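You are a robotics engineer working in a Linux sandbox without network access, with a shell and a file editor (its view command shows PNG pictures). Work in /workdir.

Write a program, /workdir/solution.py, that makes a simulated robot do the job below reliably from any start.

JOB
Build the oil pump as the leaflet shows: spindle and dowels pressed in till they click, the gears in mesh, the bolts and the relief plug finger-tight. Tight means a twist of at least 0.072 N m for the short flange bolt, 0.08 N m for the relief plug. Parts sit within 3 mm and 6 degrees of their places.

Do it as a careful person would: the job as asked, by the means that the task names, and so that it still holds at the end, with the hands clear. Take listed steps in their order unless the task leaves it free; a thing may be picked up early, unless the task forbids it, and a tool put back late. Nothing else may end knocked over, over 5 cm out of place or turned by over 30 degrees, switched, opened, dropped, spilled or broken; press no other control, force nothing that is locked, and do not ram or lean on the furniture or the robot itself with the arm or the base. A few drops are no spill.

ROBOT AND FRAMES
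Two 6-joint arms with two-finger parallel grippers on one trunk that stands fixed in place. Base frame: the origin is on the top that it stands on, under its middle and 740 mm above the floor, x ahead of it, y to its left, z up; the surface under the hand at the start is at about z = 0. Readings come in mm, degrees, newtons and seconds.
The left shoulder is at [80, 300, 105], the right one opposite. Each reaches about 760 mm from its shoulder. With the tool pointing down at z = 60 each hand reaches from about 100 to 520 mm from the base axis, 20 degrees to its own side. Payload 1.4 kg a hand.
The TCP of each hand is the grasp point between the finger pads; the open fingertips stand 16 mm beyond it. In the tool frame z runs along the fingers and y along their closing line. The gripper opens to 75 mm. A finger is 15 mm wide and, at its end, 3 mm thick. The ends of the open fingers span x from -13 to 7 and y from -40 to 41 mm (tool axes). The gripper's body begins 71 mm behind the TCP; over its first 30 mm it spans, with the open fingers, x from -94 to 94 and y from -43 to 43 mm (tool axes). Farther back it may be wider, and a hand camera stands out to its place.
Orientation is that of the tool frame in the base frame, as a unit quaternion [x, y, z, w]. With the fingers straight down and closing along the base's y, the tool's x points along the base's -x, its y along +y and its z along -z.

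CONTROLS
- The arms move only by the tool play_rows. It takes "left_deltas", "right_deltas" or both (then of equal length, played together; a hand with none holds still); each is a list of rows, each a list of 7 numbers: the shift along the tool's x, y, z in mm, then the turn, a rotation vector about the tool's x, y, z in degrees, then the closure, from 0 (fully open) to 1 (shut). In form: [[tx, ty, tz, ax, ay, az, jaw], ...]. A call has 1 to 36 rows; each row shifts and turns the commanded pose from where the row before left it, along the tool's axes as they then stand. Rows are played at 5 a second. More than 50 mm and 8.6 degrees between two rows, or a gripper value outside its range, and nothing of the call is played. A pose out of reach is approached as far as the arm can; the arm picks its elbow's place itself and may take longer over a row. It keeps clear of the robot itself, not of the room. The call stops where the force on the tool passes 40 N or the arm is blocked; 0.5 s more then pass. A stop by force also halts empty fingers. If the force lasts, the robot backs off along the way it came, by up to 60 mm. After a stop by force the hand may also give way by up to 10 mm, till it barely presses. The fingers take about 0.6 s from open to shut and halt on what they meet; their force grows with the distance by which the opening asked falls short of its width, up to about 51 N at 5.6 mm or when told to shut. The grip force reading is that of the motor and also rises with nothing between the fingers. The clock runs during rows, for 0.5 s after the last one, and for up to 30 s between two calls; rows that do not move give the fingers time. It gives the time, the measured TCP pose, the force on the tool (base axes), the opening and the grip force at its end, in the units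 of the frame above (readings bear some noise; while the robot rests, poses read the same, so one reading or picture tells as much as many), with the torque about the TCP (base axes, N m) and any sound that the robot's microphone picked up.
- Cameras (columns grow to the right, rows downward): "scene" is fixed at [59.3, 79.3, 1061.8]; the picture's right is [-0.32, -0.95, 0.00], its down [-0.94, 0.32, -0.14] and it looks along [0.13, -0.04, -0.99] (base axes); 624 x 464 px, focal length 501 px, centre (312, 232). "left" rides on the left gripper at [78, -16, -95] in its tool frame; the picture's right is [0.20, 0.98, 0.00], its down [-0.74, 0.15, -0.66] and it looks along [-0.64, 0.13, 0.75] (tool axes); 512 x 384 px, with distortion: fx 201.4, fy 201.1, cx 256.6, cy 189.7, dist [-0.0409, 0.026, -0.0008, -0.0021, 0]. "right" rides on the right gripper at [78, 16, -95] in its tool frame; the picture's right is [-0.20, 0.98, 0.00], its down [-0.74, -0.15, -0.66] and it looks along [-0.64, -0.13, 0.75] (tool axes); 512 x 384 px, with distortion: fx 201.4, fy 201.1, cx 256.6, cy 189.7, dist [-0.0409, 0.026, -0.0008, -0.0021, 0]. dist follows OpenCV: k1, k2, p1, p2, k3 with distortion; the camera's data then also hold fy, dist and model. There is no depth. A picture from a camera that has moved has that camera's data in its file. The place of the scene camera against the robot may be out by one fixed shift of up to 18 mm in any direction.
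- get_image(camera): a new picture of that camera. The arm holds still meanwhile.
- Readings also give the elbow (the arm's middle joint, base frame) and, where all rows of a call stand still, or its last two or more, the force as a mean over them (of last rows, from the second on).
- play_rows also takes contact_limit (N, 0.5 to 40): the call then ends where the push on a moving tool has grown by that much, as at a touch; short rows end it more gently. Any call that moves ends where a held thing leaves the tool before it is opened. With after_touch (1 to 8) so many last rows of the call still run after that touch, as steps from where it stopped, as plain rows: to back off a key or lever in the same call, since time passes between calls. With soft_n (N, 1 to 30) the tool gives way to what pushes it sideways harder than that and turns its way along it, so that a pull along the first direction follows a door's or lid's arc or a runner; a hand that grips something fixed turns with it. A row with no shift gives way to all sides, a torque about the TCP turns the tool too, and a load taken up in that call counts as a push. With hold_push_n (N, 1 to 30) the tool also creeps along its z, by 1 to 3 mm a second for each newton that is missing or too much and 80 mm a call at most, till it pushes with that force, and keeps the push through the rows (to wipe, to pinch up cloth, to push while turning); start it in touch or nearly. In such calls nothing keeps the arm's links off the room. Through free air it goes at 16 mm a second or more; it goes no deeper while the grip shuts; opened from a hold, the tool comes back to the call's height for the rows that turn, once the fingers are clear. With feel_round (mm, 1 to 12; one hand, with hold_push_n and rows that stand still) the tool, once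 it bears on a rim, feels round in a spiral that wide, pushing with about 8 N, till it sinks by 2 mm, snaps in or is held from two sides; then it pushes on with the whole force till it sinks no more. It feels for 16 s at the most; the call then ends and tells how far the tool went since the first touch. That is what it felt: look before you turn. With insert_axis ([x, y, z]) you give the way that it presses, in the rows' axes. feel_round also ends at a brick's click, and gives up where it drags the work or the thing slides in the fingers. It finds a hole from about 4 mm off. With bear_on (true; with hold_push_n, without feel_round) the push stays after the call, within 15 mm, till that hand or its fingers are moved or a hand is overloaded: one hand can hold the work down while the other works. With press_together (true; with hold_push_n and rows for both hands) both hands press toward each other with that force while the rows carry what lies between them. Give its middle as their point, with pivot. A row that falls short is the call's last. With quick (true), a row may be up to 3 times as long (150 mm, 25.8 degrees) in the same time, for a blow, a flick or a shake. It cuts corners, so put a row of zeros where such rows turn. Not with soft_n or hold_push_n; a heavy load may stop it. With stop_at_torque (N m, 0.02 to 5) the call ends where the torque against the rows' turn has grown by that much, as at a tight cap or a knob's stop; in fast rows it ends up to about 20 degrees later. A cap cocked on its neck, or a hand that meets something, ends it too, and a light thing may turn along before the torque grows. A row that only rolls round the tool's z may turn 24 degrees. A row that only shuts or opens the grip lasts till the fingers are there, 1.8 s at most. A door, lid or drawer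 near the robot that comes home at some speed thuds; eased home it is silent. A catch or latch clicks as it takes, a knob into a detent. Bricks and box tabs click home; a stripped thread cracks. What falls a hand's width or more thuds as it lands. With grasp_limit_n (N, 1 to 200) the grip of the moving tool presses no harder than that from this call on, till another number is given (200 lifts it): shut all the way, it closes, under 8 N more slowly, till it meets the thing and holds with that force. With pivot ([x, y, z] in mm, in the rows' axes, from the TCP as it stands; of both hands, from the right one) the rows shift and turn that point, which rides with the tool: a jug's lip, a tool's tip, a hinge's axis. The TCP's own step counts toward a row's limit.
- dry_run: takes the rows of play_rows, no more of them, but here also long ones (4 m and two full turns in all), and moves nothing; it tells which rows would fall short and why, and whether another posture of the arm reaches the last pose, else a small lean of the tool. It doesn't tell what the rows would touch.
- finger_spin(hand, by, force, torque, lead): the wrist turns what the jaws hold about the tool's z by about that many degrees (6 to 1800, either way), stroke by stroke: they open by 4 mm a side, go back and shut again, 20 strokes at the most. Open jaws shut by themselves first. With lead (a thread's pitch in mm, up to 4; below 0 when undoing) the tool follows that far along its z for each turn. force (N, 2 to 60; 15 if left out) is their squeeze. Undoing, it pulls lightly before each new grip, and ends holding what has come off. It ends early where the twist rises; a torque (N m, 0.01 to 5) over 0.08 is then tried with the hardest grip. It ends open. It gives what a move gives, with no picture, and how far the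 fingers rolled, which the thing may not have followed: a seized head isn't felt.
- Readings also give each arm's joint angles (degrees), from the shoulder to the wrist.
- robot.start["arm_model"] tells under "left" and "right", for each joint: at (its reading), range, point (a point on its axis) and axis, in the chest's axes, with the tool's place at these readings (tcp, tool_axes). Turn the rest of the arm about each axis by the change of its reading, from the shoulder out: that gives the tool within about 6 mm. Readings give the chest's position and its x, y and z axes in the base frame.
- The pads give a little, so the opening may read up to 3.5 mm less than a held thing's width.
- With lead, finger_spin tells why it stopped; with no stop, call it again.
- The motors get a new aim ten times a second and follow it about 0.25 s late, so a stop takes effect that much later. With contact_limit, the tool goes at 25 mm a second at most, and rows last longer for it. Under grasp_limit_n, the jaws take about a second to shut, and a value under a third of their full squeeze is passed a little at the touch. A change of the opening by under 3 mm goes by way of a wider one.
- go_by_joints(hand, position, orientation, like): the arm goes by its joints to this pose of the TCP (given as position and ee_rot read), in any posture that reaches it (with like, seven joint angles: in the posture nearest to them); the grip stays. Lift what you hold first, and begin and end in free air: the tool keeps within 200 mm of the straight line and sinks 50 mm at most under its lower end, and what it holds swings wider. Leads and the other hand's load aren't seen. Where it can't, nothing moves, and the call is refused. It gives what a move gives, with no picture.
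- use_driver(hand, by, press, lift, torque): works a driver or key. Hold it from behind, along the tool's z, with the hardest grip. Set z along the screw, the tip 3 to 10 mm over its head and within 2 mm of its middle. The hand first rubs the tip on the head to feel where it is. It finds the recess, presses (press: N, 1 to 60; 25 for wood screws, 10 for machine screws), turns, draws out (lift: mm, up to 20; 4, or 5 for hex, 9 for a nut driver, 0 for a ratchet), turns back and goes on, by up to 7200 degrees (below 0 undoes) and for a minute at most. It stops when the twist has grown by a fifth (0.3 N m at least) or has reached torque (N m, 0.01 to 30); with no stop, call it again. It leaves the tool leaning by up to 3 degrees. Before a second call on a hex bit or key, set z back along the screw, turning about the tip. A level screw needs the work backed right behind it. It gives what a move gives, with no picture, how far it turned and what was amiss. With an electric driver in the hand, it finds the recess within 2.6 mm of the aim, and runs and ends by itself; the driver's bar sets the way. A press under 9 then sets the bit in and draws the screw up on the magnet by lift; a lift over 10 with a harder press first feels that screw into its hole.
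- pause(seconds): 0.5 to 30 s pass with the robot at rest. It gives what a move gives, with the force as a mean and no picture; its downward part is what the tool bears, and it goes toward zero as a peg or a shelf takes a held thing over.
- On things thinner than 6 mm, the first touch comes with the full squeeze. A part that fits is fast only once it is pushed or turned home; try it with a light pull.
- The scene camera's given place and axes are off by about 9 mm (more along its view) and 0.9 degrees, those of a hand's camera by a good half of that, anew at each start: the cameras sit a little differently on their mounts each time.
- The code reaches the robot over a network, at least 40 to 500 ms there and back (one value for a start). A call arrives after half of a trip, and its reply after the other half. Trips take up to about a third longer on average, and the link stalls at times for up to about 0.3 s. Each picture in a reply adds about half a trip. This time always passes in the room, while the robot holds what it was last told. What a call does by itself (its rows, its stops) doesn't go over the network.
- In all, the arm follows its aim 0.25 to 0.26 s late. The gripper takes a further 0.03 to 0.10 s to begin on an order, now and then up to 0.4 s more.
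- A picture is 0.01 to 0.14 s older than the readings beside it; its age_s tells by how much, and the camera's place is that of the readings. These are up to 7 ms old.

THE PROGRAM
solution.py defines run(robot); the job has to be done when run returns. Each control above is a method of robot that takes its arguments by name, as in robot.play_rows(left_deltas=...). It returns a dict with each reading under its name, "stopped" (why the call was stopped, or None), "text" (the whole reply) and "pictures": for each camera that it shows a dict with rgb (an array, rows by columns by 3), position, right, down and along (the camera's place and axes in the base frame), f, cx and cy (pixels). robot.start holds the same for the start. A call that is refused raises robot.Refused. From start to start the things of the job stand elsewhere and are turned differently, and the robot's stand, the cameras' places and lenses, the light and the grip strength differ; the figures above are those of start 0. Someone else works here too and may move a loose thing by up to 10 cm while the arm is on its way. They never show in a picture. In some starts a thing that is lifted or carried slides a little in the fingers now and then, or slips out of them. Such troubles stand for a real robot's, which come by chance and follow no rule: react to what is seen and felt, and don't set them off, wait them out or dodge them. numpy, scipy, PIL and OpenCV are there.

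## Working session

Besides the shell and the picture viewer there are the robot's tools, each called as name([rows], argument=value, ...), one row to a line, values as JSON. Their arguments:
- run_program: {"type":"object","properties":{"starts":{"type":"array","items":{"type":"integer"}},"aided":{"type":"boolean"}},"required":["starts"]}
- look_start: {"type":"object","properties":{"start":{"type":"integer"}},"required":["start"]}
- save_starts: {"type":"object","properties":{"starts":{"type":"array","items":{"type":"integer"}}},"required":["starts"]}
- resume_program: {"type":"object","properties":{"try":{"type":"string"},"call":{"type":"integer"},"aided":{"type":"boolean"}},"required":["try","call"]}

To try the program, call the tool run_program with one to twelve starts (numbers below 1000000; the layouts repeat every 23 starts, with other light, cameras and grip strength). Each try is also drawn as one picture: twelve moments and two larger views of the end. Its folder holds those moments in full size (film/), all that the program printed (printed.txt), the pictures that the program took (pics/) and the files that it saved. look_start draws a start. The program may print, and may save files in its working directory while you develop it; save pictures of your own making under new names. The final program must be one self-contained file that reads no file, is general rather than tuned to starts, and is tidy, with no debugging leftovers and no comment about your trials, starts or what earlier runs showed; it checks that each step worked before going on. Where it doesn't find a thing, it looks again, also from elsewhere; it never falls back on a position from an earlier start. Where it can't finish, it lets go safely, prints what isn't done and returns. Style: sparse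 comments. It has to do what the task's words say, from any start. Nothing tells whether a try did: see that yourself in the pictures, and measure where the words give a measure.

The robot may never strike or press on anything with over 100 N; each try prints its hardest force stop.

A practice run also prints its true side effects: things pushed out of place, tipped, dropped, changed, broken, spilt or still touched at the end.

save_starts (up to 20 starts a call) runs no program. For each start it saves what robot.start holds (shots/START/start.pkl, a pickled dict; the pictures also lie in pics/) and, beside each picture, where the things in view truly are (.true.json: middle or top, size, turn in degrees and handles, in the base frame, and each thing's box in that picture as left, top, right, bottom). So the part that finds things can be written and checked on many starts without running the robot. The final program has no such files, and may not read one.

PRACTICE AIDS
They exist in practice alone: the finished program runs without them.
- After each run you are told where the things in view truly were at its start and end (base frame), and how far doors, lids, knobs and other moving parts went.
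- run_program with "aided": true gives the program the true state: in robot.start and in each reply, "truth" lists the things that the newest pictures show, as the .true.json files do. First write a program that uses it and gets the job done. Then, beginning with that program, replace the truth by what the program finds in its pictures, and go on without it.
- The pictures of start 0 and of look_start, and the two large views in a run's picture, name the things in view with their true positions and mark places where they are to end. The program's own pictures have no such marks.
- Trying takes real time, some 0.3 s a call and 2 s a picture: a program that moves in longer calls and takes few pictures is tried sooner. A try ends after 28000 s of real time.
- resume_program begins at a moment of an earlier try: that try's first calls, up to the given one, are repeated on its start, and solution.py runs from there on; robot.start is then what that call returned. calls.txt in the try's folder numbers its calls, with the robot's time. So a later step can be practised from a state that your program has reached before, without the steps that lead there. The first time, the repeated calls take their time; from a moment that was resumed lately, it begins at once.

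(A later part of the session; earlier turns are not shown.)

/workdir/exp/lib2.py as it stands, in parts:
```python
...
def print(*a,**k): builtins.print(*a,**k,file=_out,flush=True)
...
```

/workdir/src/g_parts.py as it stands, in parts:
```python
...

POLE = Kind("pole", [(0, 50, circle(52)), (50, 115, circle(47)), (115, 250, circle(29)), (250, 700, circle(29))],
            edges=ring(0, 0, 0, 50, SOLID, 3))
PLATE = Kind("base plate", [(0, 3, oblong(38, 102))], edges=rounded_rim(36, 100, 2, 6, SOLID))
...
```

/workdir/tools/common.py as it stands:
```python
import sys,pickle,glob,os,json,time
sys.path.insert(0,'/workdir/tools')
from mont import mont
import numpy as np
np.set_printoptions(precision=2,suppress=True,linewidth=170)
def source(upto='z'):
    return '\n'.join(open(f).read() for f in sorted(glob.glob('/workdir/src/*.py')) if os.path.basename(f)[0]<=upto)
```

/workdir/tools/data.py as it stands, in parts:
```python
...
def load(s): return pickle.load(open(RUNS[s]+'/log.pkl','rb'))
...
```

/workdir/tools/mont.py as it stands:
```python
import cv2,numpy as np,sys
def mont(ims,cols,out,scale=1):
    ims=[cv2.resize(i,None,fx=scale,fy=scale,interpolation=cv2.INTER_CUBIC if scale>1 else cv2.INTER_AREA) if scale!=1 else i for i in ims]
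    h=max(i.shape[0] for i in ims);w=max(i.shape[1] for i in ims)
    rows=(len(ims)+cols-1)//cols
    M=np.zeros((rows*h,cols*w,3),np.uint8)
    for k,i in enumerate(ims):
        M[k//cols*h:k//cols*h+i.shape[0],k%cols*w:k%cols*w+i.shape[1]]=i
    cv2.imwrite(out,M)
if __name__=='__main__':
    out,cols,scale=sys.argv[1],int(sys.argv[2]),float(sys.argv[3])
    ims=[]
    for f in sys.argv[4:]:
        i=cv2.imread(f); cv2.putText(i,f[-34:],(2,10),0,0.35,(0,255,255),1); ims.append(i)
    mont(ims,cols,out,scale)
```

```bash
cd /workdir; sed -i 's/edges=ring(0, 0, 0, 50, SOLID, 3)/edges=ring(0, 0, 0, 48.5, SOLID, 3)/; s/(0, 50, circle(52))/(0, 50, circle(51))/' src/g_parts.py; ls runs; grep -v "settle\|misfit" runs/017_start0/out.txt | cut -c1-210 | head -32; echo; grep -v "settle\|misfit" runs/018_start0/out.txt | cut -c1-210 | tail -42
```

```text
002_start1
006_start0
007_start0
008_start0
009_start0
009_start10
009_start18
009_start5
010_start0
011_start0
012_start0
013_start0
014_start0
015_start0
016_start0
017_start0
018_start0
019_start23
019_start24
019_start25
019_start26
019_start27
019_start28
019_start29
019_start30
019_start31
019_start32
019_start33
019_start34
020_start35
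020_start36
020_start37
020_start38
020_start39
020_start40
020_start41
020_start42
020_start43
020_start44
020_start45
 n 251 t 435.6 pos [276.78   1.75  73.35] tilt [0.12 0.64] yaw 144.9 cmd [279.28   1.05  68.65] F [1.5 0.7 1.2] M [0.01 0.   0.05] w 12.4 9.2
body moved [ 0.64 -1.97] direct [-0.16 -0.16 35.39] [0.07 0.27 0.14]
turn n 258 t 450.7 pos [ 0.63 -0.04 69.85] tilt [ 0.23 -0.26] yaw 89.7 cmd [-0.   -0.   68.61] F [1.99 0.63 1.3 ] M [0.   0.02 0.04] w 12.0 18.4
back n 259 t 453.5 pos [ 0.21 -0.68 69.04] tilt [-0.18 -0.04] yaw -90.6 cmd [-0.   -0.   69.61] F [-0.3  -0.45  0.3 ] M [-0.01  0.    0.02] w 28.0 0.1
   ## 260 play_rows 458.7 stopped in row 19 (right hand): the torque grew by the amount asked; the commanded pose is now the measured one ['stopped in row 19 (right hand): the torque grew by the amount asked; t
turn n 260 t 458.7 pos [-1.9   0.82 68.48] tilt [-0.56 -0.15] yaw 165.5 cmd [-0.   -0.   68.61] F [-0.23  0.33 -0.4 ] M [-0.01  0.   -0.07] w 12.4 18.0
   truth oil pump body [285.0, 60.0, 25.0] 56.0 tilt 0 [0.0, 50.0] [19.5  0.  25. ] {}
   truth short flange bolt [425.0, -298.0, 18.0] 163.0 tilt 0 [0.0, 36.0] [-199.01 -316.26   18.  ] {}
   truth short flange bolt [101.0, -105.0, 18.0] -94.0 tilt 0 [0.0, 36.0] [-220.18   60.28   18.  ] {}
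   truth short flange bolt [269.0, 0.0, 42.0] -47.0 tilt 0 [24.0, 60.0] [-39.19 -20.29  42.  ] {}
   truth short flange bolt [416.0, -41.0, 18.0] -70.0 tilt 0 [0.0, 36.0] [   9.02 -165.08   18.  ] {}
    0 0.09 12.0 1.24177736043592 ['left_mean force', 'right_mean force']
    1 0.12 12.0 1.5523703763653627 ['left_mean force', 'right_mean force']
   truth oil pump body [285.0, 60.0, 25.0] 55.0 tilt 0 [0.0, 50.0] [19.5  0.  25. ] {}
   truth short flange bolt [425.0, -298.0, 18.0] 163.0 tilt 0 [0.0, 36.0] [-193.46 -320.02   18.  ] {}
   truth short flange bolt [101.0, -105.0, 18.0] -94.0 tilt 0 [0.0, 36.0] [-221.2    56.08   18.  ] {}
   truth short flange bolt [269.0, 0.0, 42.0] -48.0 tilt 0 [24.0, 60.0] [-38.83 -21.31  42.  ] {}
   truth short flange bolt [416.0, -41.0, 18.0] -70.0 tilt 0 [0.0, 36.0] [  11.9  -165.24   18.  ] {}
    2 0.15 12.0 1.5008658550063163 ['left_mean force', 'right_mean force']
    3 0.15 12.0 1.5772265414432896 ['left_mean force', 'right_mean force']
    4 0.15 12.0 1.4349456210732436 ['left_mean force', 'right_mean force']
   truth oil pump body [285.0, 60.0, 25.0] 54.0 tilt 0 [0.0, 50.0] [19.5  0.  25. ] {}
   truth short flange bolt [425.0, -298.0, 18.0] 163.0 tilt 0 [0.0, 36.0] [-187.84 -323.69   18.  ] {}
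   truth short flange bolt [101.0, -105.0, 18.0] -94.0 tilt 0 [0.0, 36.0] [-222.14   51.87   18.  ] {}
   truth short flange bolt [267.0, 1.0, 42.0] -53.0 tilt 0 [24.0, 60.0] [-38.81 -20.12  42.  ] {}
   truth short flange bolt [416.0, -41.0, 18.0] -70.0 tilt 0 [0.0, 36.0] [  14.79 -165.35   18.  ] {}
    5 0.12 12.0 1.4133432523415201 ['left_mean force', 'right_mean force']
    6 0.1 12.0 1.1928419332278735 ['left_mean force', 'right_mean force']
    7 0.16 12.0 1.879640996828901 ['left_mean force', 'right_mean force']
   truth oil pump body [288.0, 59.0, 25.0] 51.0 tilt 0 [0.0, 50.0] [19.5  0.  25. ] {}
   truth short flange bolt [425.0, -298.0, 18.0] 163.0 tilt 0 [0.0, 36.0] [-171.72 -331.14   18.  ] {}
   truth short flange bolt [101.0, -105.0, 18.0] -94.0 tilt 0 [0.0, 36.0] [-225.63   42.12   18.  ] {}

   truth relief plunger [325.0, 105.0, 17.0] 36.0 tilt 0 [8.0, 26.0] [77.76 -0.43 17.  ] {}
   truth relief plug [325.0, 105.0, 49.0] 175.0 tilt 0 [31.0, 68.0] [77.76 -0.43 49.  ] {}
press 4.0 n 323 t 560.6 pos [-0.41 -0.18 75.18] tilt [-0.11 -0.31] yaw 93.4 cmd [ 0.18 -1.34 67.03] F [ 0.43 -0.68  4.5 ] M [0.09 0.11 0.02] w 18.0 50.7
press 7.0 n 324 t 562.1 pos [-0.97 -0.34 75.09] tilt [-0.09 -0.05] yaw 93.2 cmd [ 0.31 -2.19 60.55] F [0.56 0.58 8.1 ] M [-0.11 -0.16 -0.02] w 18.0 50.7
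press 10.0 n 325 t 563.6 pos [-0.8  -0.35 74.89] tilt [-0.19 -0.09] yaw 93.4 cmd [ 0.43 -2.93 54.17] F [ 0.3  -1.17 11.2 ] M [-0.06 -0.08  0.01] w 18.0 50.7
     K [-117.24   96.84   81.37    5.35   -2.3     7.46] [-0.04 -2.09 -1.8   3.1  -0.26  0.04]
press 4.0 n 326 t 565.1 pos [-1.01 -0.27 75.2 ] tilt [-0.19 -0.1 ] yaw 93.2 cmd [ 0.18 -1.32 66.54] F [ 0.05 -0.22  4.1 ] M [ 0.   -0.04 -0.01] w 18.0 50.9
   truth relief plunger [325.0, 105.0, 17.0] 36.0 tilt 0 [8.0, 26.0] [77.76 -0.43 17.  ] {}
   truth relief plug [325.0, 105.0, 49.0] 174.0 tilt 0 [31.0, 68.0] [77.76 -0.43 49.  ] {}
SAVED p2 call 327 time 565.1
 n 328 t 567.2 pos [-0.65 -0.21 75.73] tilt [-0.45 -0.4 ] yaw 3.3 cmd [ 0.   0.  70.2] F [-1.08 -1.52  4.8 ] M [0.19 0.25 0.01] w 18.0 50.2
back n 329 t 570.1 pos [-1.3  -0.62 74.91] tilt [ 0.04 -0.34] yaw -177.2 cmd [-0.   0.  75.2] F [ 0.25 -2.37  0.9 ] M [ 0.02  0.02 -0.04] w 36.0 0.0
turn n 330 t 573.2 pos [-0.29 -0.59 74.58] tilt [ 0.09 -0.28] yaw 3.2 cmd [ 0.   0.  72.5] F [0.16 0.13 0.1 ] M [-0.12  0.06  0.07] w 18.4 19.7
   truth oil pump body [288.0, 60.0, 25.0] 51.0 tilt 0 [0.0, 50.0] [19.5  0.  25. ] {}
   truth relief plug [325.0, 105.0, 48.0] -95.0 tilt 0 [30.0, 67.0] [77.76 -0.43 48.  ] {}
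back n 332 t 576.3 pos [-0.84 -0.53 73.87] tilt [-0.03  0.06] yaw -176.9 cmd [-0.    0.   74.45] F [-0.01 -1.42  0.7 ] M [-0.01 -0.03 -0.03] w 36.4 0.0
turn n 333 t 579.6 pos [-0.19 -0.52 74.1 ] tilt [ 0.04 -0.38] yaw 3.4 cmd [ 0.    0.   71.75] F [-0.58 -2.14  2.8 ] M [0.03 0.08 0.09] w 18.4 23.3
back n 334 t 582.9 pos [-1.52 -0.92 72.84] tilt [0.12 0.12] yaw -177.3 cmd [-0.   0.  73.7] F [ 1.24 -3.12 -0.1 ] M [-0.03  0.02 -0.02] w 36.4 0.1
turn n 335 t 586.3 pos [-0.11 -0.74 72.93] tilt [-0.1  -0.44] yaw 3.3 cmd [ 0.  0. 71.] F [ 0.54 -3.68  2.8 ] M [0.1  0.2  0.02] w 18.4 24.2
back n 336 t 589.3 pos [-1.5  -1.66 72.08] tilt [-0.08 -0.04] yaw -177.1 cmd [-0.    0.   72.95] F [ 1.04 -1.6   0.2 ] M [ 0.    0.01 -0.01] w 36.4 0.1
turn n 337 t 593.0 pos [-0.34 -1.27 71.71] tilt [-0.01 -0.48] yaw 3.7 cmd [ 0.    0.   70.25] F [ 0.86 -2.65  2.8 ] M [0.06 0.21 0.04] w 18.4 23.6
   truth oil pump body [289.0, 60.0, 25.0] 51.0 tilt 0 [0.0, 50.0] [19.5 -0.  25. ] {}
   truth relief plug [326.0, 105.0, 46.0] 86.0 tilt 0 [28.0, 64.0] [77.76 -0.43 46.  ] {}
back n 339 t 596.2 pos [-0.95 -0.72 71.42] tilt [ 0.03 -0.09] yaw -177.1 cmd [-0.   0.  72.2] F [-0.37 -3.52 -0.3 ] M [ 0.04  0.02 -0.04] w 36.4 0.0
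turn n 340 t 599.5 pos [-0.4  -0.85 71.19] tilt [-0.22 -0.39] yaw 3.7 cmd [ 0.   0.  69.5] F [ 0.58 -2.62  2.3 ] M [-0.07  0.1   0.  ] w 18.4 24.1
back n 341 t 602.6 pos [-0.46  0.41 70.24] tilt [0.17 0.22] yaw -177.1 cmd [-0.    0.   71.45] F [-1.38  1.71 -1.1 ] M [-0.07 -0.01 -0.03] w 36.4 0.2
   ## 342 play_rows 605.4 stopped in row 7 (left hand): the torque grew by the amount asked; the commanded pose is now the measured one ['stopped in row 7 (left hand): the torque grew by the amount asked; the c
turn n 342 t 605.4 pos [-2.67 -1.52 70.28] tilt [-0.5  -1.42] yaw 91.1 cmd [ 0.    0.   68.75] F [-1.62 -1.18 -1.3 ] M [-0.03 -0.05 -0.08] w 18.4 24.1
   truth oil pump body [280.0, 66.0, 25.0] 37.0 tilt 0 [0.0, 50.0] [19.5  0.  25. ] {}
   truth relief plug [326.0, 102.0, 45.0] 172.0 tilt 0 [27.0, 63.0] [77.9   1.07 45.  ] {}
    0 0.07 18.0 0.9521197486967368
    1 0.13 18.0 0.9167867731260846
   truth oil pump body [281.0, 67.0, 25.0] 38.0 tilt 0 [0.0, 50.0] [19.5  0.  25. ] {}
   truth relief plug [327.0, 103.0, 45.0] 171.0 tilt 0 [27.0, 63.0] [77.91  0.05 45.  ] {}
    2 0.15 18.0 1.1076811675467126
    3 0.12 18.0 1.1273240755166354
    4 0.1 18.0 1.3985290914901292
   truth oil pump body [281.0, 67.0, 25.0] 38.0 tilt 0 [0.0, 50.0] [19.5  0.  25. ] {}
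   truth relief plug [327.0, 103.0, 45.0] 167.0 tilt 0 [27.0, 63.0] [77.91  0.05 45.  ] {}
   truth oil pump body [281.0, 67.0, 25.0] 38.0 tilt 0 [0.0, 50.0] [19.5  0.  25. ] {}
   truth relief plug [327.0, 103.0, 45.0] 167.0 tilt 0 [27.0, 63.0] [77.91  0.05 45.  ] {}
real 297.2329704761505
```

```bash
cd /workdir/tools && python - <<'E'
from common import *
import cv2
ims=[]
for r in ('012','013','014','015','017','018'):
    st,log=pickle.load(open(f'/workdir/runs/{r}_start0/log.pkl','rb'))
    print(r,[d['tag'] for d in log if d['tag']!='survey'])
    for d in log:
        if d['tag'] and 'held' in d['tag']:
            im=d['pictures'][d['side']]['rgb'];ims.append(cv2.resize(im[100:280,166:346],None,fx=2.2,fy=2.2,interpolation=cv2.INTER_CUBIC))
while len(ims)%4: ims.append(ims[0]*0)
cv2.imwrite('/workdir/v/a.png',np.vstack([np.hstack(ims[i:i+4]) for i in range(0,len(ims),4)])[...,::-1])
E
```

```text
012 ['dowel open', 'dowel held', 'over', 'in', 'in', 'in', 'done', 'dowel open', 'dowel held', 'over', 'felt', 'done']
013 ['over', 'done', 'idler spindle open', 'idler spindle held', 'over', 'done', 'idler gear open', 'idler gear held', 'over', 'in', 'done', 'drive gear open', 'drive gear held', 'over', 'in', 'in', 'done']
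014 ['over', 'in', 'done', 'open', 'held', 'over', 'in', 'done']
015 ['short flange bolt open', 'short flange bolt held', 'over', 'in', 'spun', 'spun', 'spun', 'spun', 'spun']
017 ['over', 'spun', 'spun', 'spun', 'spun', 'relief plunger open', 'relief plunger held', 'over', 'in', 'done', 'relief plug open', 'relief plug held', 'over', 'in', 'in', 'spun']
018 ['relief plug open', 'relief plug held', 'over', 'in', 'in', 'spun', 'spun', 'spun', 'spun', 'spun', 'done']
```

View /workdir/v/a.png

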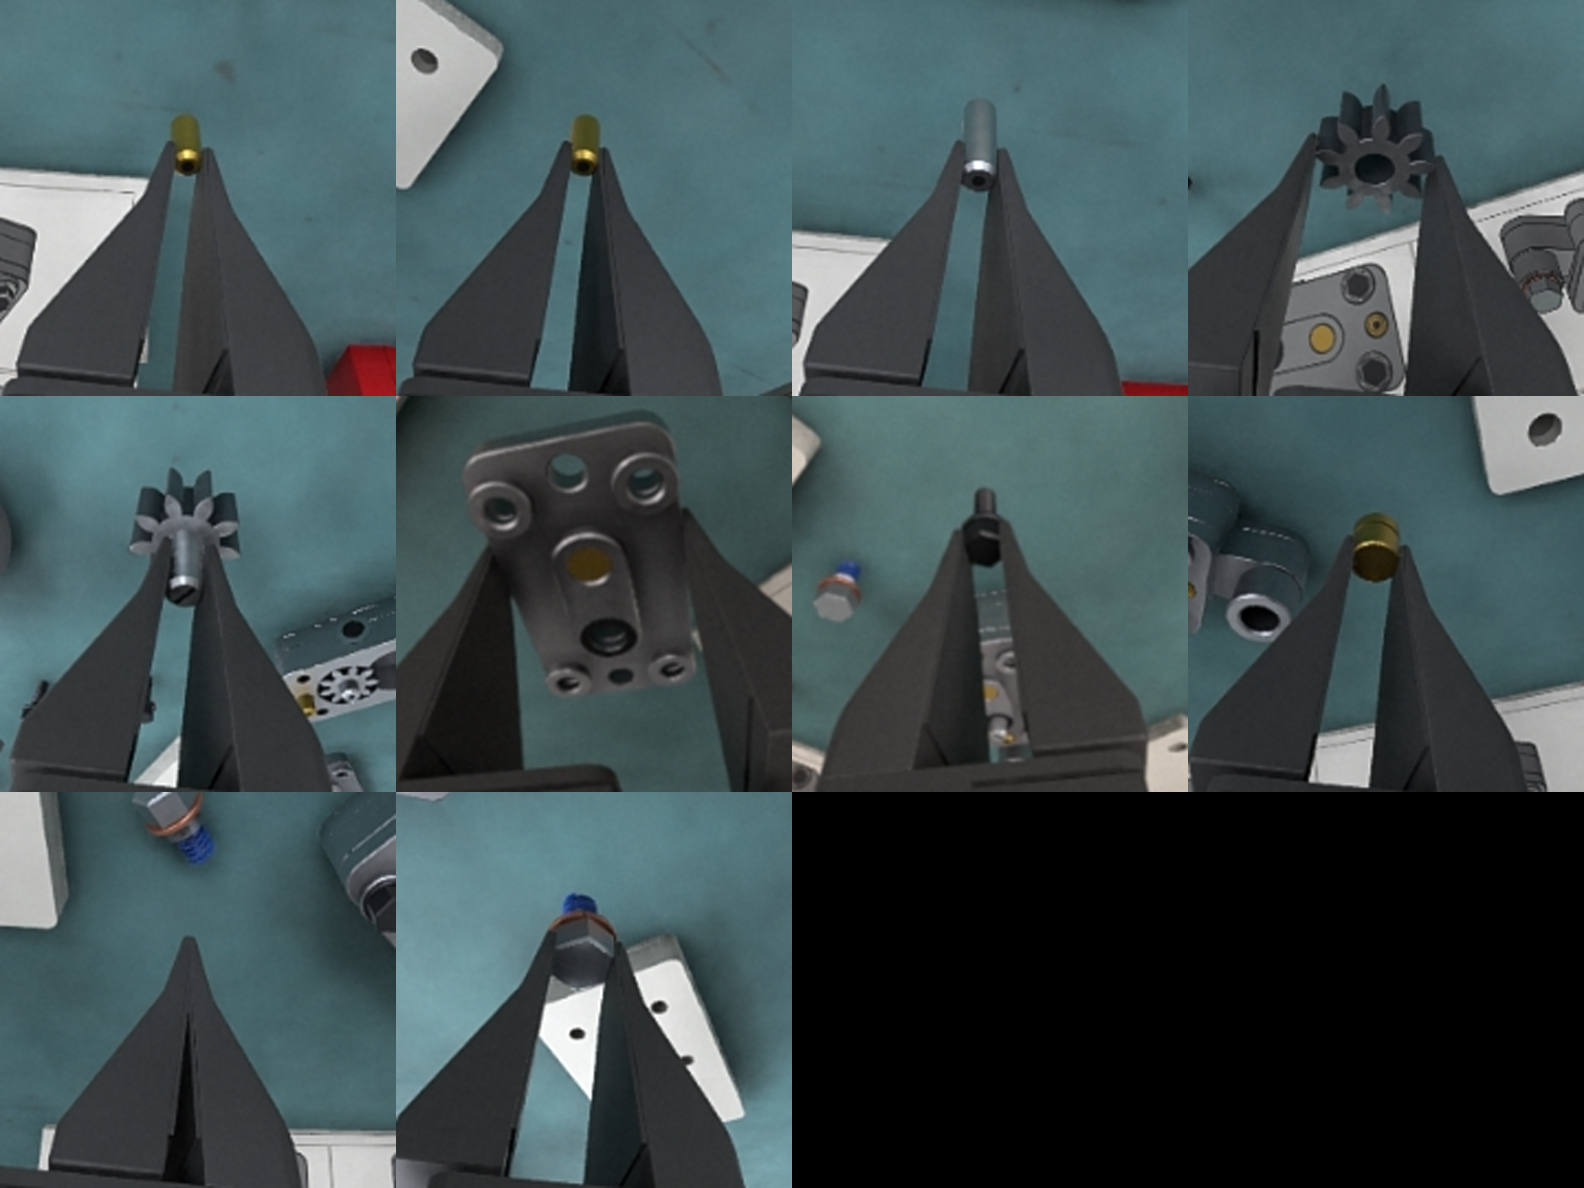

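```bash
cd /workdir && grep -v "settle\|misfit\|truth\|K \[" runs/012_start0/out.txt | cut -c1-150 | head -24; echo; grep -v "misfit\|truth\|K \[" runs/013_start0/out.txt | cut -c1-150 | head -52; echo; grep -v "settle\|misfit\|truth\|K \[" runs/014_start0/out.txt | cut -c1-150 | head -36
```

```text
grip n 40 t 62.1 pos [ 0.1  -0.02 31.04] tilt [ 0.11 -0.07] yaw 175.9 cmd [-0.  0. 31.] F [ 0.2 -0.6  0.4] M [-0.01 -0.02 -0.01] w 8.8 51.2
lift n 41 t 63.6 pos [-0.06  0.88 81.02] tilt [-0.33 -0.05] yaw 175.9 cmd [-0.  0. 85.] F [ 0.2 -0.5 -0.5] M [ 0.   -0.01 -0.03] w 8.8 50.9
 n 46 t 70.5 pos [-0.34  0.17 69.23] tilt [-0.13  0.2 ] yaw 83.0 cmd [ 0.  0. 70.] F [ 0.3   0.09 -0.3 ] M [ 0.02 -0.01 -0.03] w 8.4 50.9
SAVED d1 call 46 time 70.5
 n 47 t 71.8 pos [-0.12 -0.51 66.5 ] tilt [-0.07 -0.02] yaw 82.9 cmd [ 0.  0. 66.] F [-0.54 -1.34  0.7 ] M [-0.01 -0.08 -0.03] w 8.4 50.8
 n 48 t 73.0 pos [ 0.16 -0.92 65.38] tilt [-0.02 -0.24] yaw 83.0 cmd [ 0.  0. 63.] F [-0.88 -0.84  1.9 ] M [ 0.   -0.01 -0.02] w 8.4 51.3
 n 49 t 74.3 pos [ 0.1  -0.84 63.98] tilt [-0.02 -0.24] yaw 83.0 cmd [ 0.  0. 60.] F [-0.3  -1.17  2.6 ] M [-0.01 -0.01 -0.01] w 8.4 51.0
 n 50 t 75.5 pos [ 0.18 -0.92 61.98] tilt [-0.13 -0.27] yaw 83.0 cmd [ 0.  0. 56.] F [ 0.09 -1.03  4.9 ] M [ 0.03 -0.02 -0.01] w 8.4 50.8
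 n 52 t 77.0 pos [-0.22 -0.7  60.94] tilt [-0.21 -0.4 ] yaw 83.0 cmd [ 0.  0. 52.] F [-0.62 -2.11  6.3 ] M [-0.01 -0.07  0.  ] w 8.4 50.8
 n 53 t 78.3 pos [-0.28 -0.61 59.94] tilt [-0.21 -0.41] yaw 83.0 cmd [ 0.  0. 48.] F [-0.26 -2.47  7.2 ] M [-0.01 -0.01  0.02] w 8.4 50.9
   ## 54 play_rows 79.6 None ['heard: snap']
 n 54 t 79.6 pos [-0.71 -0.4  56.46] tilt [-0.19 -0.98] yaw 82.9 cmd [ 0.  0. 44.] F [-0.8  -0.42  6.7 ] M [ 0.04 -0.03 -0.04] w 8.4 51.2
 n 56 t 81.3 pos [-0.71 -0.4  55.96] tilt [-0.19 -0.98] yaw 82.9 cmd [ 0.  0. 38.] F [-0.05 -1.   11.4 ] M [ 0.   -0.02 -0.05] w 8.4 51.0
 n 57 t 83.0 pos [-0.73 -0.19 55.7 ] tilt [-0.28 -1.59] yaw 83.0 cmd [ 0.  0. 30.] F [-0.96 -0.9  14.  ] M [ 0.01 -0.06  0.  ] w 8.4 51.5
 n 58 t 84.7 pos [-1.02 -0.14 55.45] tilt [-0.36 -1.73] yaw 82.9 cmd [ 0.  0. 22.] F [-0.07 -1.5  18.1 ] M [ 0.01 -0.05  0.  ] w 8.4 50.5
 n 60 t 87.2 pos [-0.68  0.82 56.65] tilt [-0.22 -0.88] yaw 82.9 cmd [ 0.    0.   55.45] F [ 0.67  3.47 -1.1 ] M [-0.01 -0.01  0.  ] w 8.4 50.8
pull n 61 t 88.7 pos [-0.69  0.1  57.46] tilt [-0.05  0.33] yaw 82.8 cmd [ 0.    0.   64.65] F [-0.81  1.02 -3.7 ] M [ 0.01  0.   -0.05] w 8.4 51.1
grip n 71 t 105.2 pos [ 0.23  0.58 31.53] tilt [0.27 0.05] yaw -152.4 cmd [-0. -0. 31.] F [-0.6 -0.8  0.1] M [-0.01 -0.02 -0.01] w 8.4 51.2
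lift n 72 t 106.7 pos [ 0.82  0.24 84.44] tilt [ 0.07 -0.02] yaw -152.4 cmd [-0. -0. 85.] F [ 0.2 -0.2 -0.4] M [ 0.03  0.01 -0.04] w 8.4 50.9
 n 80 t 122.0 pos [-0.09  0.24 68.87] tilt [0.08 0.13] yaw 68.6 cmd [ 0.  0. 69.] F [ 0.08  0.42 -1.1 ] M [ 0.   -0.02  0.01] w 8.4 50.9
SAVED d2 call 80 time 122.0
   ## 81 play_rows 139.6 None ['the left tool went since the first touch: [-1.2, 0.5, 0.2]']
 n 81 t 139.6 pos [ 0.28  1.26 66.18] tilt [-0.4 -2.9] yaw 68.4 cmd [ 0.  0. 69.] F [-1.07 -1.09  8.9 ] M [-0.02 -0.06  0.02] w 8.4 50.9
 n 83 t 141.2 pos [ 0.22  1.34 66.18] tilt [-0.4 -2.9] yaw 68.4 cmd [ 0.  0. 69.] F [ 0.84 -0.52  9.  ] M [ 0.   -0.08  0.02] w 8.4 51.3

  settle [-0.88  0.18  0.33]
  settle [ 0.2  -0.33 -0.19]
 n 85 t 130.4 pos [-0.16 -0.35 68.81] tilt [ 0.22 -0.06] yaw 68.1 cmd [ 0.  0. 69.] F [ 0.13  1.05 -0.1 ] M [ 0.02 -0.02  0.  ] w 8.4 51.1
press 3.0 n 86 t 131.9 pos [-0.74 -2.67 65.85] tilt [ 0.05 -0.53] yaw 68.1 cmd [-0.63 -1.96 62.51] F [ 0.37 -0.72 -0.1 ] M [-0.03 -0.01  0.  ] w 8.4 5
press 3.0 n 87 t 133.1 pos [-1.47 -2.46 64.26] tilt [-0.3  -0.46] yaw 68.1 cmd [-0.61 -1.91 59.56] F [ 0.06 -0.44  2.1 ] M [ 0.02 -0.01  0.02] w 8.4 5
press 6.0 n 88 t 134.6 pos [-0.77 -2.73 61.04] tilt [-0.19 -0.44] yaw 68.4 cmd [-1.17 -3.67 51.66] F [0.39 3.53 2.1 ] M [-0.03 -0.02  0.05] w 8.4 50.8
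press 10.0 n 89 t 136.1 pos [-1.23 -2.78 59.13] tilt [-0.19 -0.44] yaw 68.3 cmd [-1.81 -5.72 40.04] F [-0.17  0.61  8.4 ] M [0.01 0.01 0.  ] w 8.4 51.
   ## 90 play_rows 137.6 None ['heard: snap']
press 14.0 n 90 t 137.6 pos [-1.59 -3.12 54.22] tilt [-0.1 -0.2] yaw 68.3 cmd [-2.36 -7.55 29.71] F [ 0.49  0.7  12.1 ] M [0.   0.03 0.01] w 8.4 51.1
press 0.0 n 91 t 139.0 pos [-1.27 -2.19 55.34] tilt [-0.1  -0.21] yaw 68.1 cmd [ 0.    0.   54.22] F [-0.05 -1.36  2.  ] M [-0.01  0.02  0.  ] w 8.4 5
  settle [-0.22  0.19 -0.55]
grip n 98 t 148.8 pos [-0.23 -0.21 41.45] tilt [-0.07 -0.2 ] yaw 177.7 cmd [-0.  0. 42.] F [-0.1  0.7 -1.1] M [-0.01 -0.02  0.  ] w 10.4 51.4
lift n 99 t 150.3 pos [-0.   -0.34 82.11] tilt [-0.3 -0.2] yaw 177.7 cmd [-0.  0. 85.] F [ 1.3  0.4 -1.6] M [ 0.01  0.02 -0.02] w 10.4 50.6
  settle [ 0.45 -0.25 -1.77]
  settle [ 0.13 -0.38  1.08]
 n 105 t 160.2 pos [-0.25 -0.32 61.08] tilt [0.12 0.19] yaw 72.6 cmd [ 0.  0. 60.] F [ 0.17  0.11 -0.1 ] M [ 0.01  0.03 -0.04] w 10.4 51.1
SAVED s call 105 time 160.2
press 3.0 n 106 t 161.7 pos [-0.53 -2.19 58.27] tilt [ 0.05 -0.16] yaw 72.7 cmd [-0.44 -1.88 55.02] F [-0.22 -0.39  0.  ] M [0.01 0.02 0.  ] w 10.4 51
press 3.0 n 107 t 162.9 pos [-1.19 -2.49 56.72] tilt [-0.04 -0.28] yaw 72.6 cmd [-0.43 -1.84 52.22] F [0.38 1.22 0.6 ] M [-0.01  0.    0.01] w 10.4 51
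press 6.0 n 108 t 164.4 pos [-1.07 -1.94 53.99] tilt [-0.06 -0.17] yaw 72.6 cmd [-0.82 -3.53 44.61] F [-0.34  1.22  2.9 ] M [0.02 0.   0.05] w 10.4 51
press 8.0 n 109 t 165.9 pos [-1.14 -2.   51.24] tilt [-0.08 -0.06] yaw 72.7 cmd [-1.03 -4.51 37.85] F [-1.3  -0.04  5.8 ] M [ 0.03  0.04 -0.02] w 10.4
press 10.0 n 110 t 167.4 pos [-1.07 -2.08 49.93] tilt [-0.08 -0.06] yaw 72.8 cmd [-1.22 -5.39 31.08] F [ 0.17 -0.61  9.6 ] M [ 0.04  0.01 -0.03] w 10.
   ## 111 play_rows 168.8 None ['heard: snap']
press 14.0 n 111 t 168.8 pos [-1.22 -2.05 45.73] tilt [-0.08 -0.06] yaw 72.7 cmd [-1.6  -7.15 21.71] F [ 0.11  0.56 12.  ] M [0.   0.03 0.02] w 10.4 5
press 20.0 n 112 t 170.3 pos [-1.24 -2.19 45.22] tilt [-0.08 -0.06] yaw 72.8 cmd [-1.98 -9.16  5.48] F [-0.11  0.53 17.7 ] M [-0.01 -0.01  0.04] w 10.
press 0.0 n 113 t 171.8 pos [-0.74 -1.5  46.44] tilt [-0.07 -0.06] yaw 72.7 cmd [ 0.    0.   45.22] F [-0.53  0.61  0.7 ] M [ 0.01 -0.02  0.02] w 10.4
SAVED s2 call 116 time 175.1
   ## 117 play_rows 176.8 None ['left hand out of reach, approached as far as the arm can: row 4 (row 4: joint 4 at its end (1 is at the shoulder); sh
  settle [-11.19  -5.64   0.72]
  settle [-0.15  0.08  0.29]
grip n 121 t 183.7 pos [ 0.26 -0.19 27.83] tilt [-0.01 -0.18] yaw 146.6 cmd [-0.  0. 28.] F [1.2 0.6 0.9] M [ 0.    0.04 -0.03] w 36.8 50.9
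   ## 122 play_rows 185.0 None ['left hand out of reach, approached as far as the arm can: row 3 (row 3: joint 4 at its end (1 is at the shoulder); sh
lift n 122 t 185.0 pos [-0.27  0.82 73.26] tilt [-0.27  0.13] yaw 146.6 cmd [-0.  0. 85.] F [ 0.3 -0.1 -1.1] M [ 0.   -0.02 -0.01] w 36.8 50.8
  settle [ 0.19  0.11 -9.04]
  settle [-0.25  1.54 -1.  ]
  settle [-0.65  0.6  -0.18]
  settle [ 0.64 -0.44 -0.19]
 n 130 t 200.2 pos [-0.01 -0.78 76.81] tilt [0.14 0.31] yaw -180.0 cmd [-0.01 -0.78 76.81] F [ 0.46  1.28 -0.8 ] M [ 0.   -0.05 -0.01] w 36.8 51.4
SAVED i call 130 time 200.2
press 2.0 n 131 t 201.7 pos [ 0.88  0.55 72.05] tilt [0.49 0.24] yaw 179.9 cmd [ 1.67  1.07 72.47] F [-1.32 -1.98 -1.3 ] M [0.01 0.03 0.04] w 36.8 51.
press 2.0 n 132 t 203.2 pos [ 0.63 -0.06 68.69] tilt [ 0.28 -0.16] yaw -180.0 cmd [ 1.68  1.13 67.72] F [-0.49 -0.7  -1.3 ] M [ 0.    0.02 -0.01] w 36
press 2.0 n 133 t 204.4 pos [ 0.38 -0.21 65.93] tilt [ 0.22 -0.25] yaw -180.0 cmd [ 1.69  1.17 64.37] F [-0.33 -0.58  0.  ] M [0.02 0.02 0.  ] w 36.8 
press 2.0 n 134 t 205.7 pos [ 0.26 -0.04 64.73] tilt [ 0.22 -0.26] yaw -180.0 cmd [ 1.69  1.2  61.62] F [-0.02 -0.5   0.2 ] M [0.02 0.02 0.01] w 36.8 
press 2.0 n 135 t 206.8 pos [ 0.16 -0.09 64.09] tilt [ 0.26 -0.41] yaw -180.0 cmd [ 1.69  1.21 60.42] F [ 0.94  0.39 -0.3 ] M [ 0.05  0.01 -0.01] w 36
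press 2.0 n 136 t 207.9 pos [ 0.16 -0.09 63.59] tilt [ 0.26 -0.41] yaw -180.0 cmd [ 1.69  1.22 59.78] F [ 0.55  0.97 -0.5 ] M [0.02 0.   0.  ] w 36.8 
press 2.0 n 137 t 208.9 pos [ 0.42  0.08 63.09] tilt [ 0.27 -0.41] yaw -180.0 cmd [ 1.7   1.23 59.28] F [-0.    0.72 -0.3 ] M [0.01 0.02 0.01] w 36.8 
press 3.0 n 138 t 210.2 pos [ 0.41  0.08 59.21] tilt [ 0.37 -0.21] yaw -180.0 cmd [ 2.55  1.86 56.65] F [-0.61  0.55 -1.1 ] M [-0.02 -0.02  0.  ] w 36
press 0.0 n 139 t 211.5 pos [-0.6   0.15 59.11] tilt [ 0.12 -0.21] yaw 180.0 cmd [ 0.    0.   59.21] F [ 0.3   0.81 -0.8 ] M [ 0.   -0.02  0.  ] w 36.
SAVED i2 call 143 time 214.3
  settle [-0.82 -0.84  0.47]
  settle [ 0.32 -0.34 -0.25]
grip n 148 t 225.7 pos [ 0.33 -0.33 55.75] tilt [0.05 0.09] yaw 106.7 cmd [-0.  0. 56.] F [0.  0.  0.9] M [-0.01  0.03  0.02] w 11.2 50.9

body moved [-0.35  0.19] direct [ 0.   -0.03 34.76] [-0.03  0.06 -0.04]
 n 161 t 247.7 pos [-0.23 -0.12 79.84] tilt [0.   0.06] yaw 70.4 cmd [ 0.  0. 80.] F [-0.17 -0.11 -2.  ] M [-0.02  0.01  0.  ] w 11.2 50.7
SAVED g call 161 time 247.7
touch n 162 t 249.2 pos [-0.31 -0.88 77.27] tilt [-0.07 -0.29] yaw 70.4 cmd [ 0.    0.   75.24] F [-0.08 -0.06  0.5 ] M [-0.01 -0.06  0.01] w 11.2 51.
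wiggle n 163 t 252.5 pos [-0.73 -0.43 76.94] tilt [-0.19 -0.19] yaw 70.3 cmd [-0.14 -0.41 72.18] F [ 0.3  -0.28  0.2 ] M [-0.06  0.   -0.01] w 11.2 51
wiggle n 164 t 255.7 pos [-0.52 -0.54 76.88] tilt [-0.26 -0.55] yaw 70.3 cmd [-0.14 -0.41 71.86] F [0.31 1.89 0.8 ] M [-0.01 -0.04  0.01] w 11.2 50.7
wiggle n 165 t 259.0 pos [-0.31  0.06 76.91] tilt [-0.28 -0.32] yaw 70.3 cmd [-0.14 -0.41 71.79] F [-0.22 -0.75  2.  ] M [-0.05  0.01  0.  ] w 11.2 51
wiggle n 166 t 262.3 pos [-0.28  0.2  76.91] tilt [-0.28 -0.32] yaw 70.3 cmd [-0.14 -0.41 71.82] F [-0.56 -0.25  1.  ] M [-0.02  0.    0.01] w 11.2 51
wiggle n 167 t 265.6 pos [ 0.05  0.81 72.32] tilt [-0.09 -0.07] yaw 70.3 cmd [-0.14 -0.41 71.83] F [ 0.7   0.94 -1.7 ] M [0.   0.02 0.01] w 11.2 51.1
 n 169 t 267.1 pos [ 0.29  0.85 70.12] tilt [-0.09 -0.07] yaw 70.3 cmd [ 0.    0.   68.24] F [ 0.56  0.61 -1.4 ] M [ 0.    0.01 -0.01] w 11.2 51.3
 n 170 t 268.6 pos [ 0.21  1.19 64.73] tilt [-0.09 -0.07] yaw 70.1 cmd [ 0.    0.   62.24] F [-0.67 -0.08 -1.2 ] M [0.01 0.04 0.  ] w 11.2 51.0
 n 171 t 270.1 pos [-0.13  1.01 58.52] tilt [-0.09 -0.07] yaw 70.1 cmd [ 0.    0.   56.24] F [ 0.14 -0.03 -1.1 ] M [-0.02  0.04  0.02] w 11.2 51.6
 n 172 t 271.4 pos [ 0.25  1.02 57.17] tilt [-0.07 -0.18] yaw 70.1 cmd [ 0.    0.   52.24] F [-0.58 -0.75  1.6 ] M [0.04 0.01 0.  ] w 11.2 51.5
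press 0.0 n 173 t 272.9 pos [-0.05  1.43 57.88] tilt [-0.08 -0.18] yaw 70.1 cmd [ 0.    0.   57.17] F [-0.61  0.56 -1.4 ] M [0.   0.01 0.01] w 11.2 50
SAVED g2 call 177 time 279.8
-16 0 [30.404562423298817, 16.23366797973634, 9.88566441425665, 17.759627534488985]
-16 180 [8.488446072855865, 8.43982357692464, -61.03072674569653, -60.99065247397576]
-20 0 [30.62803567813569, 16.44982460790043, 10.591844485620362, 18.402583740935043]
-20 180 [9.111172800290872, 9.061495997247938, -61.00909747840584, -60.96854144326101]
-12 0 [30.17403309165862, 16.009265067788846, 9.140157045865699, 17.0887323479555]
-12 180 [7.870254143328954, 7.822683233730956, -61.05186025588361, -61.012256453674404]
grip n 182 t 291.8 pos [-16.07  -0.38  17.61] tilt [ 0.12 -0.16] yaw -179.9 cmd [-16.  -0.  18.] F [-0.21 -0.39 -0.2 ] M [ 0.01 -0.05  0.03] w 57.6 50
lift n 183 t 293.5 pos [-16.57  -1.86  85.17] tilt [-0.36 -0.92] yaw -179.9 cmd [-16.  -0.  92.] F [-0.75  0.2  -2.1 ] M [ 0.06  0.03 -0.02] w 57.6 51
NOT SEEN
 n 189 t 303.6 pos [ 0.33  0.23 80.79] tilt [-0.39  0.13] yaw 179.9 cmd [-0.  -0.  80.5] F [-0.56 -0.61 -2.1 ] M [0.   0.03 0.04] w 57.6 51.3
SAVED c call 189 time 303.6
 n 190 t 305.2 pos [ 0.37  0.21 76.69] tilt [-0.34 -0.02] yaw 179.9 cmd [-0. -0. 74.] F [ 0.55 -0.47 -0.5 ] M [-0.01  0.04  0.  ] w 57.6 50.8
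 n 191 t 306.7 pos [-0.09  0.05 68.78] tilt [-0.44  0.03] yaw 179.9 cmd [-0. -0. 68.] F [ 0.91 -0.83 -2.  ] M [0.01 0.02 0.01] w 57.6 50.8
 n 192 t 308.1 pos [ 0.18 -0.32 62.17] tilt [-0.4  -0.12] yaw 179.9 cmd [-0. -0. 62.] F [-0.14  0.03 -0.9 ] M [-0.07 -0.02  0.  ] w 57.6 51.0
 n 193 t 309.6 pos [-0.27 -0.32 57.77] tilt [-0.39 -0.12] yaw 179.9 cmd [-0. -0. 56.] F [ 1.17  0.77 -1.8 ] M [-0.01  0.04  0.01] w 57.6 51.5
 n 194 t 311.1 pos [-0.07 -0.24 53.15] tilt [-0.24 -0.08] yaw 179.9 cmd [-0. -0. 50.] F [ 0.39 -0.22 -1.  ] M [0.01 0.04 0.  ] w 57.6 50.2
 n 195 t 312.4 pos [ 0.15 -0.22 52.84] tilt [-0.14 -0.13] yaw 179.9 cmd [-0. -0. 46.] F [ 1.3  -0.34  1.2 ] M [ 0.16 -0.05 -0.04] w 57.6 51.0
press 5.0 n 197 t 314.1 pos [-0.05 -0.47 52.45] tilt [-0.24 -0.07] yaw -179.9 cmd [-1.56 -0.52 40.06] F [-0.72 -0.36  1.9 ] M [ 0.19 -0.04  0.02] w 57
press 10.0 n 198 t 315.6 pos [-0.04 -0.12 51.43] tilt [-0.08  0.23] yaw 179.9 cmd [-3.6  -1.05 26.94] F [ 0.36 -1.08  8.  ] M [ 0.18  0.06 -0.02] w 57
press 0.0 n 199 t 317.1 pos [-0.05 -0.12 52.63] tilt [-0.18  0.28] yaw 179.9 cmd [-0.   -0.   51.43] F [-1.   -0.66 -2.  ] M [-0.02  0.    0.01] w 57.
SAVED c2 call 202 time 319.8
```

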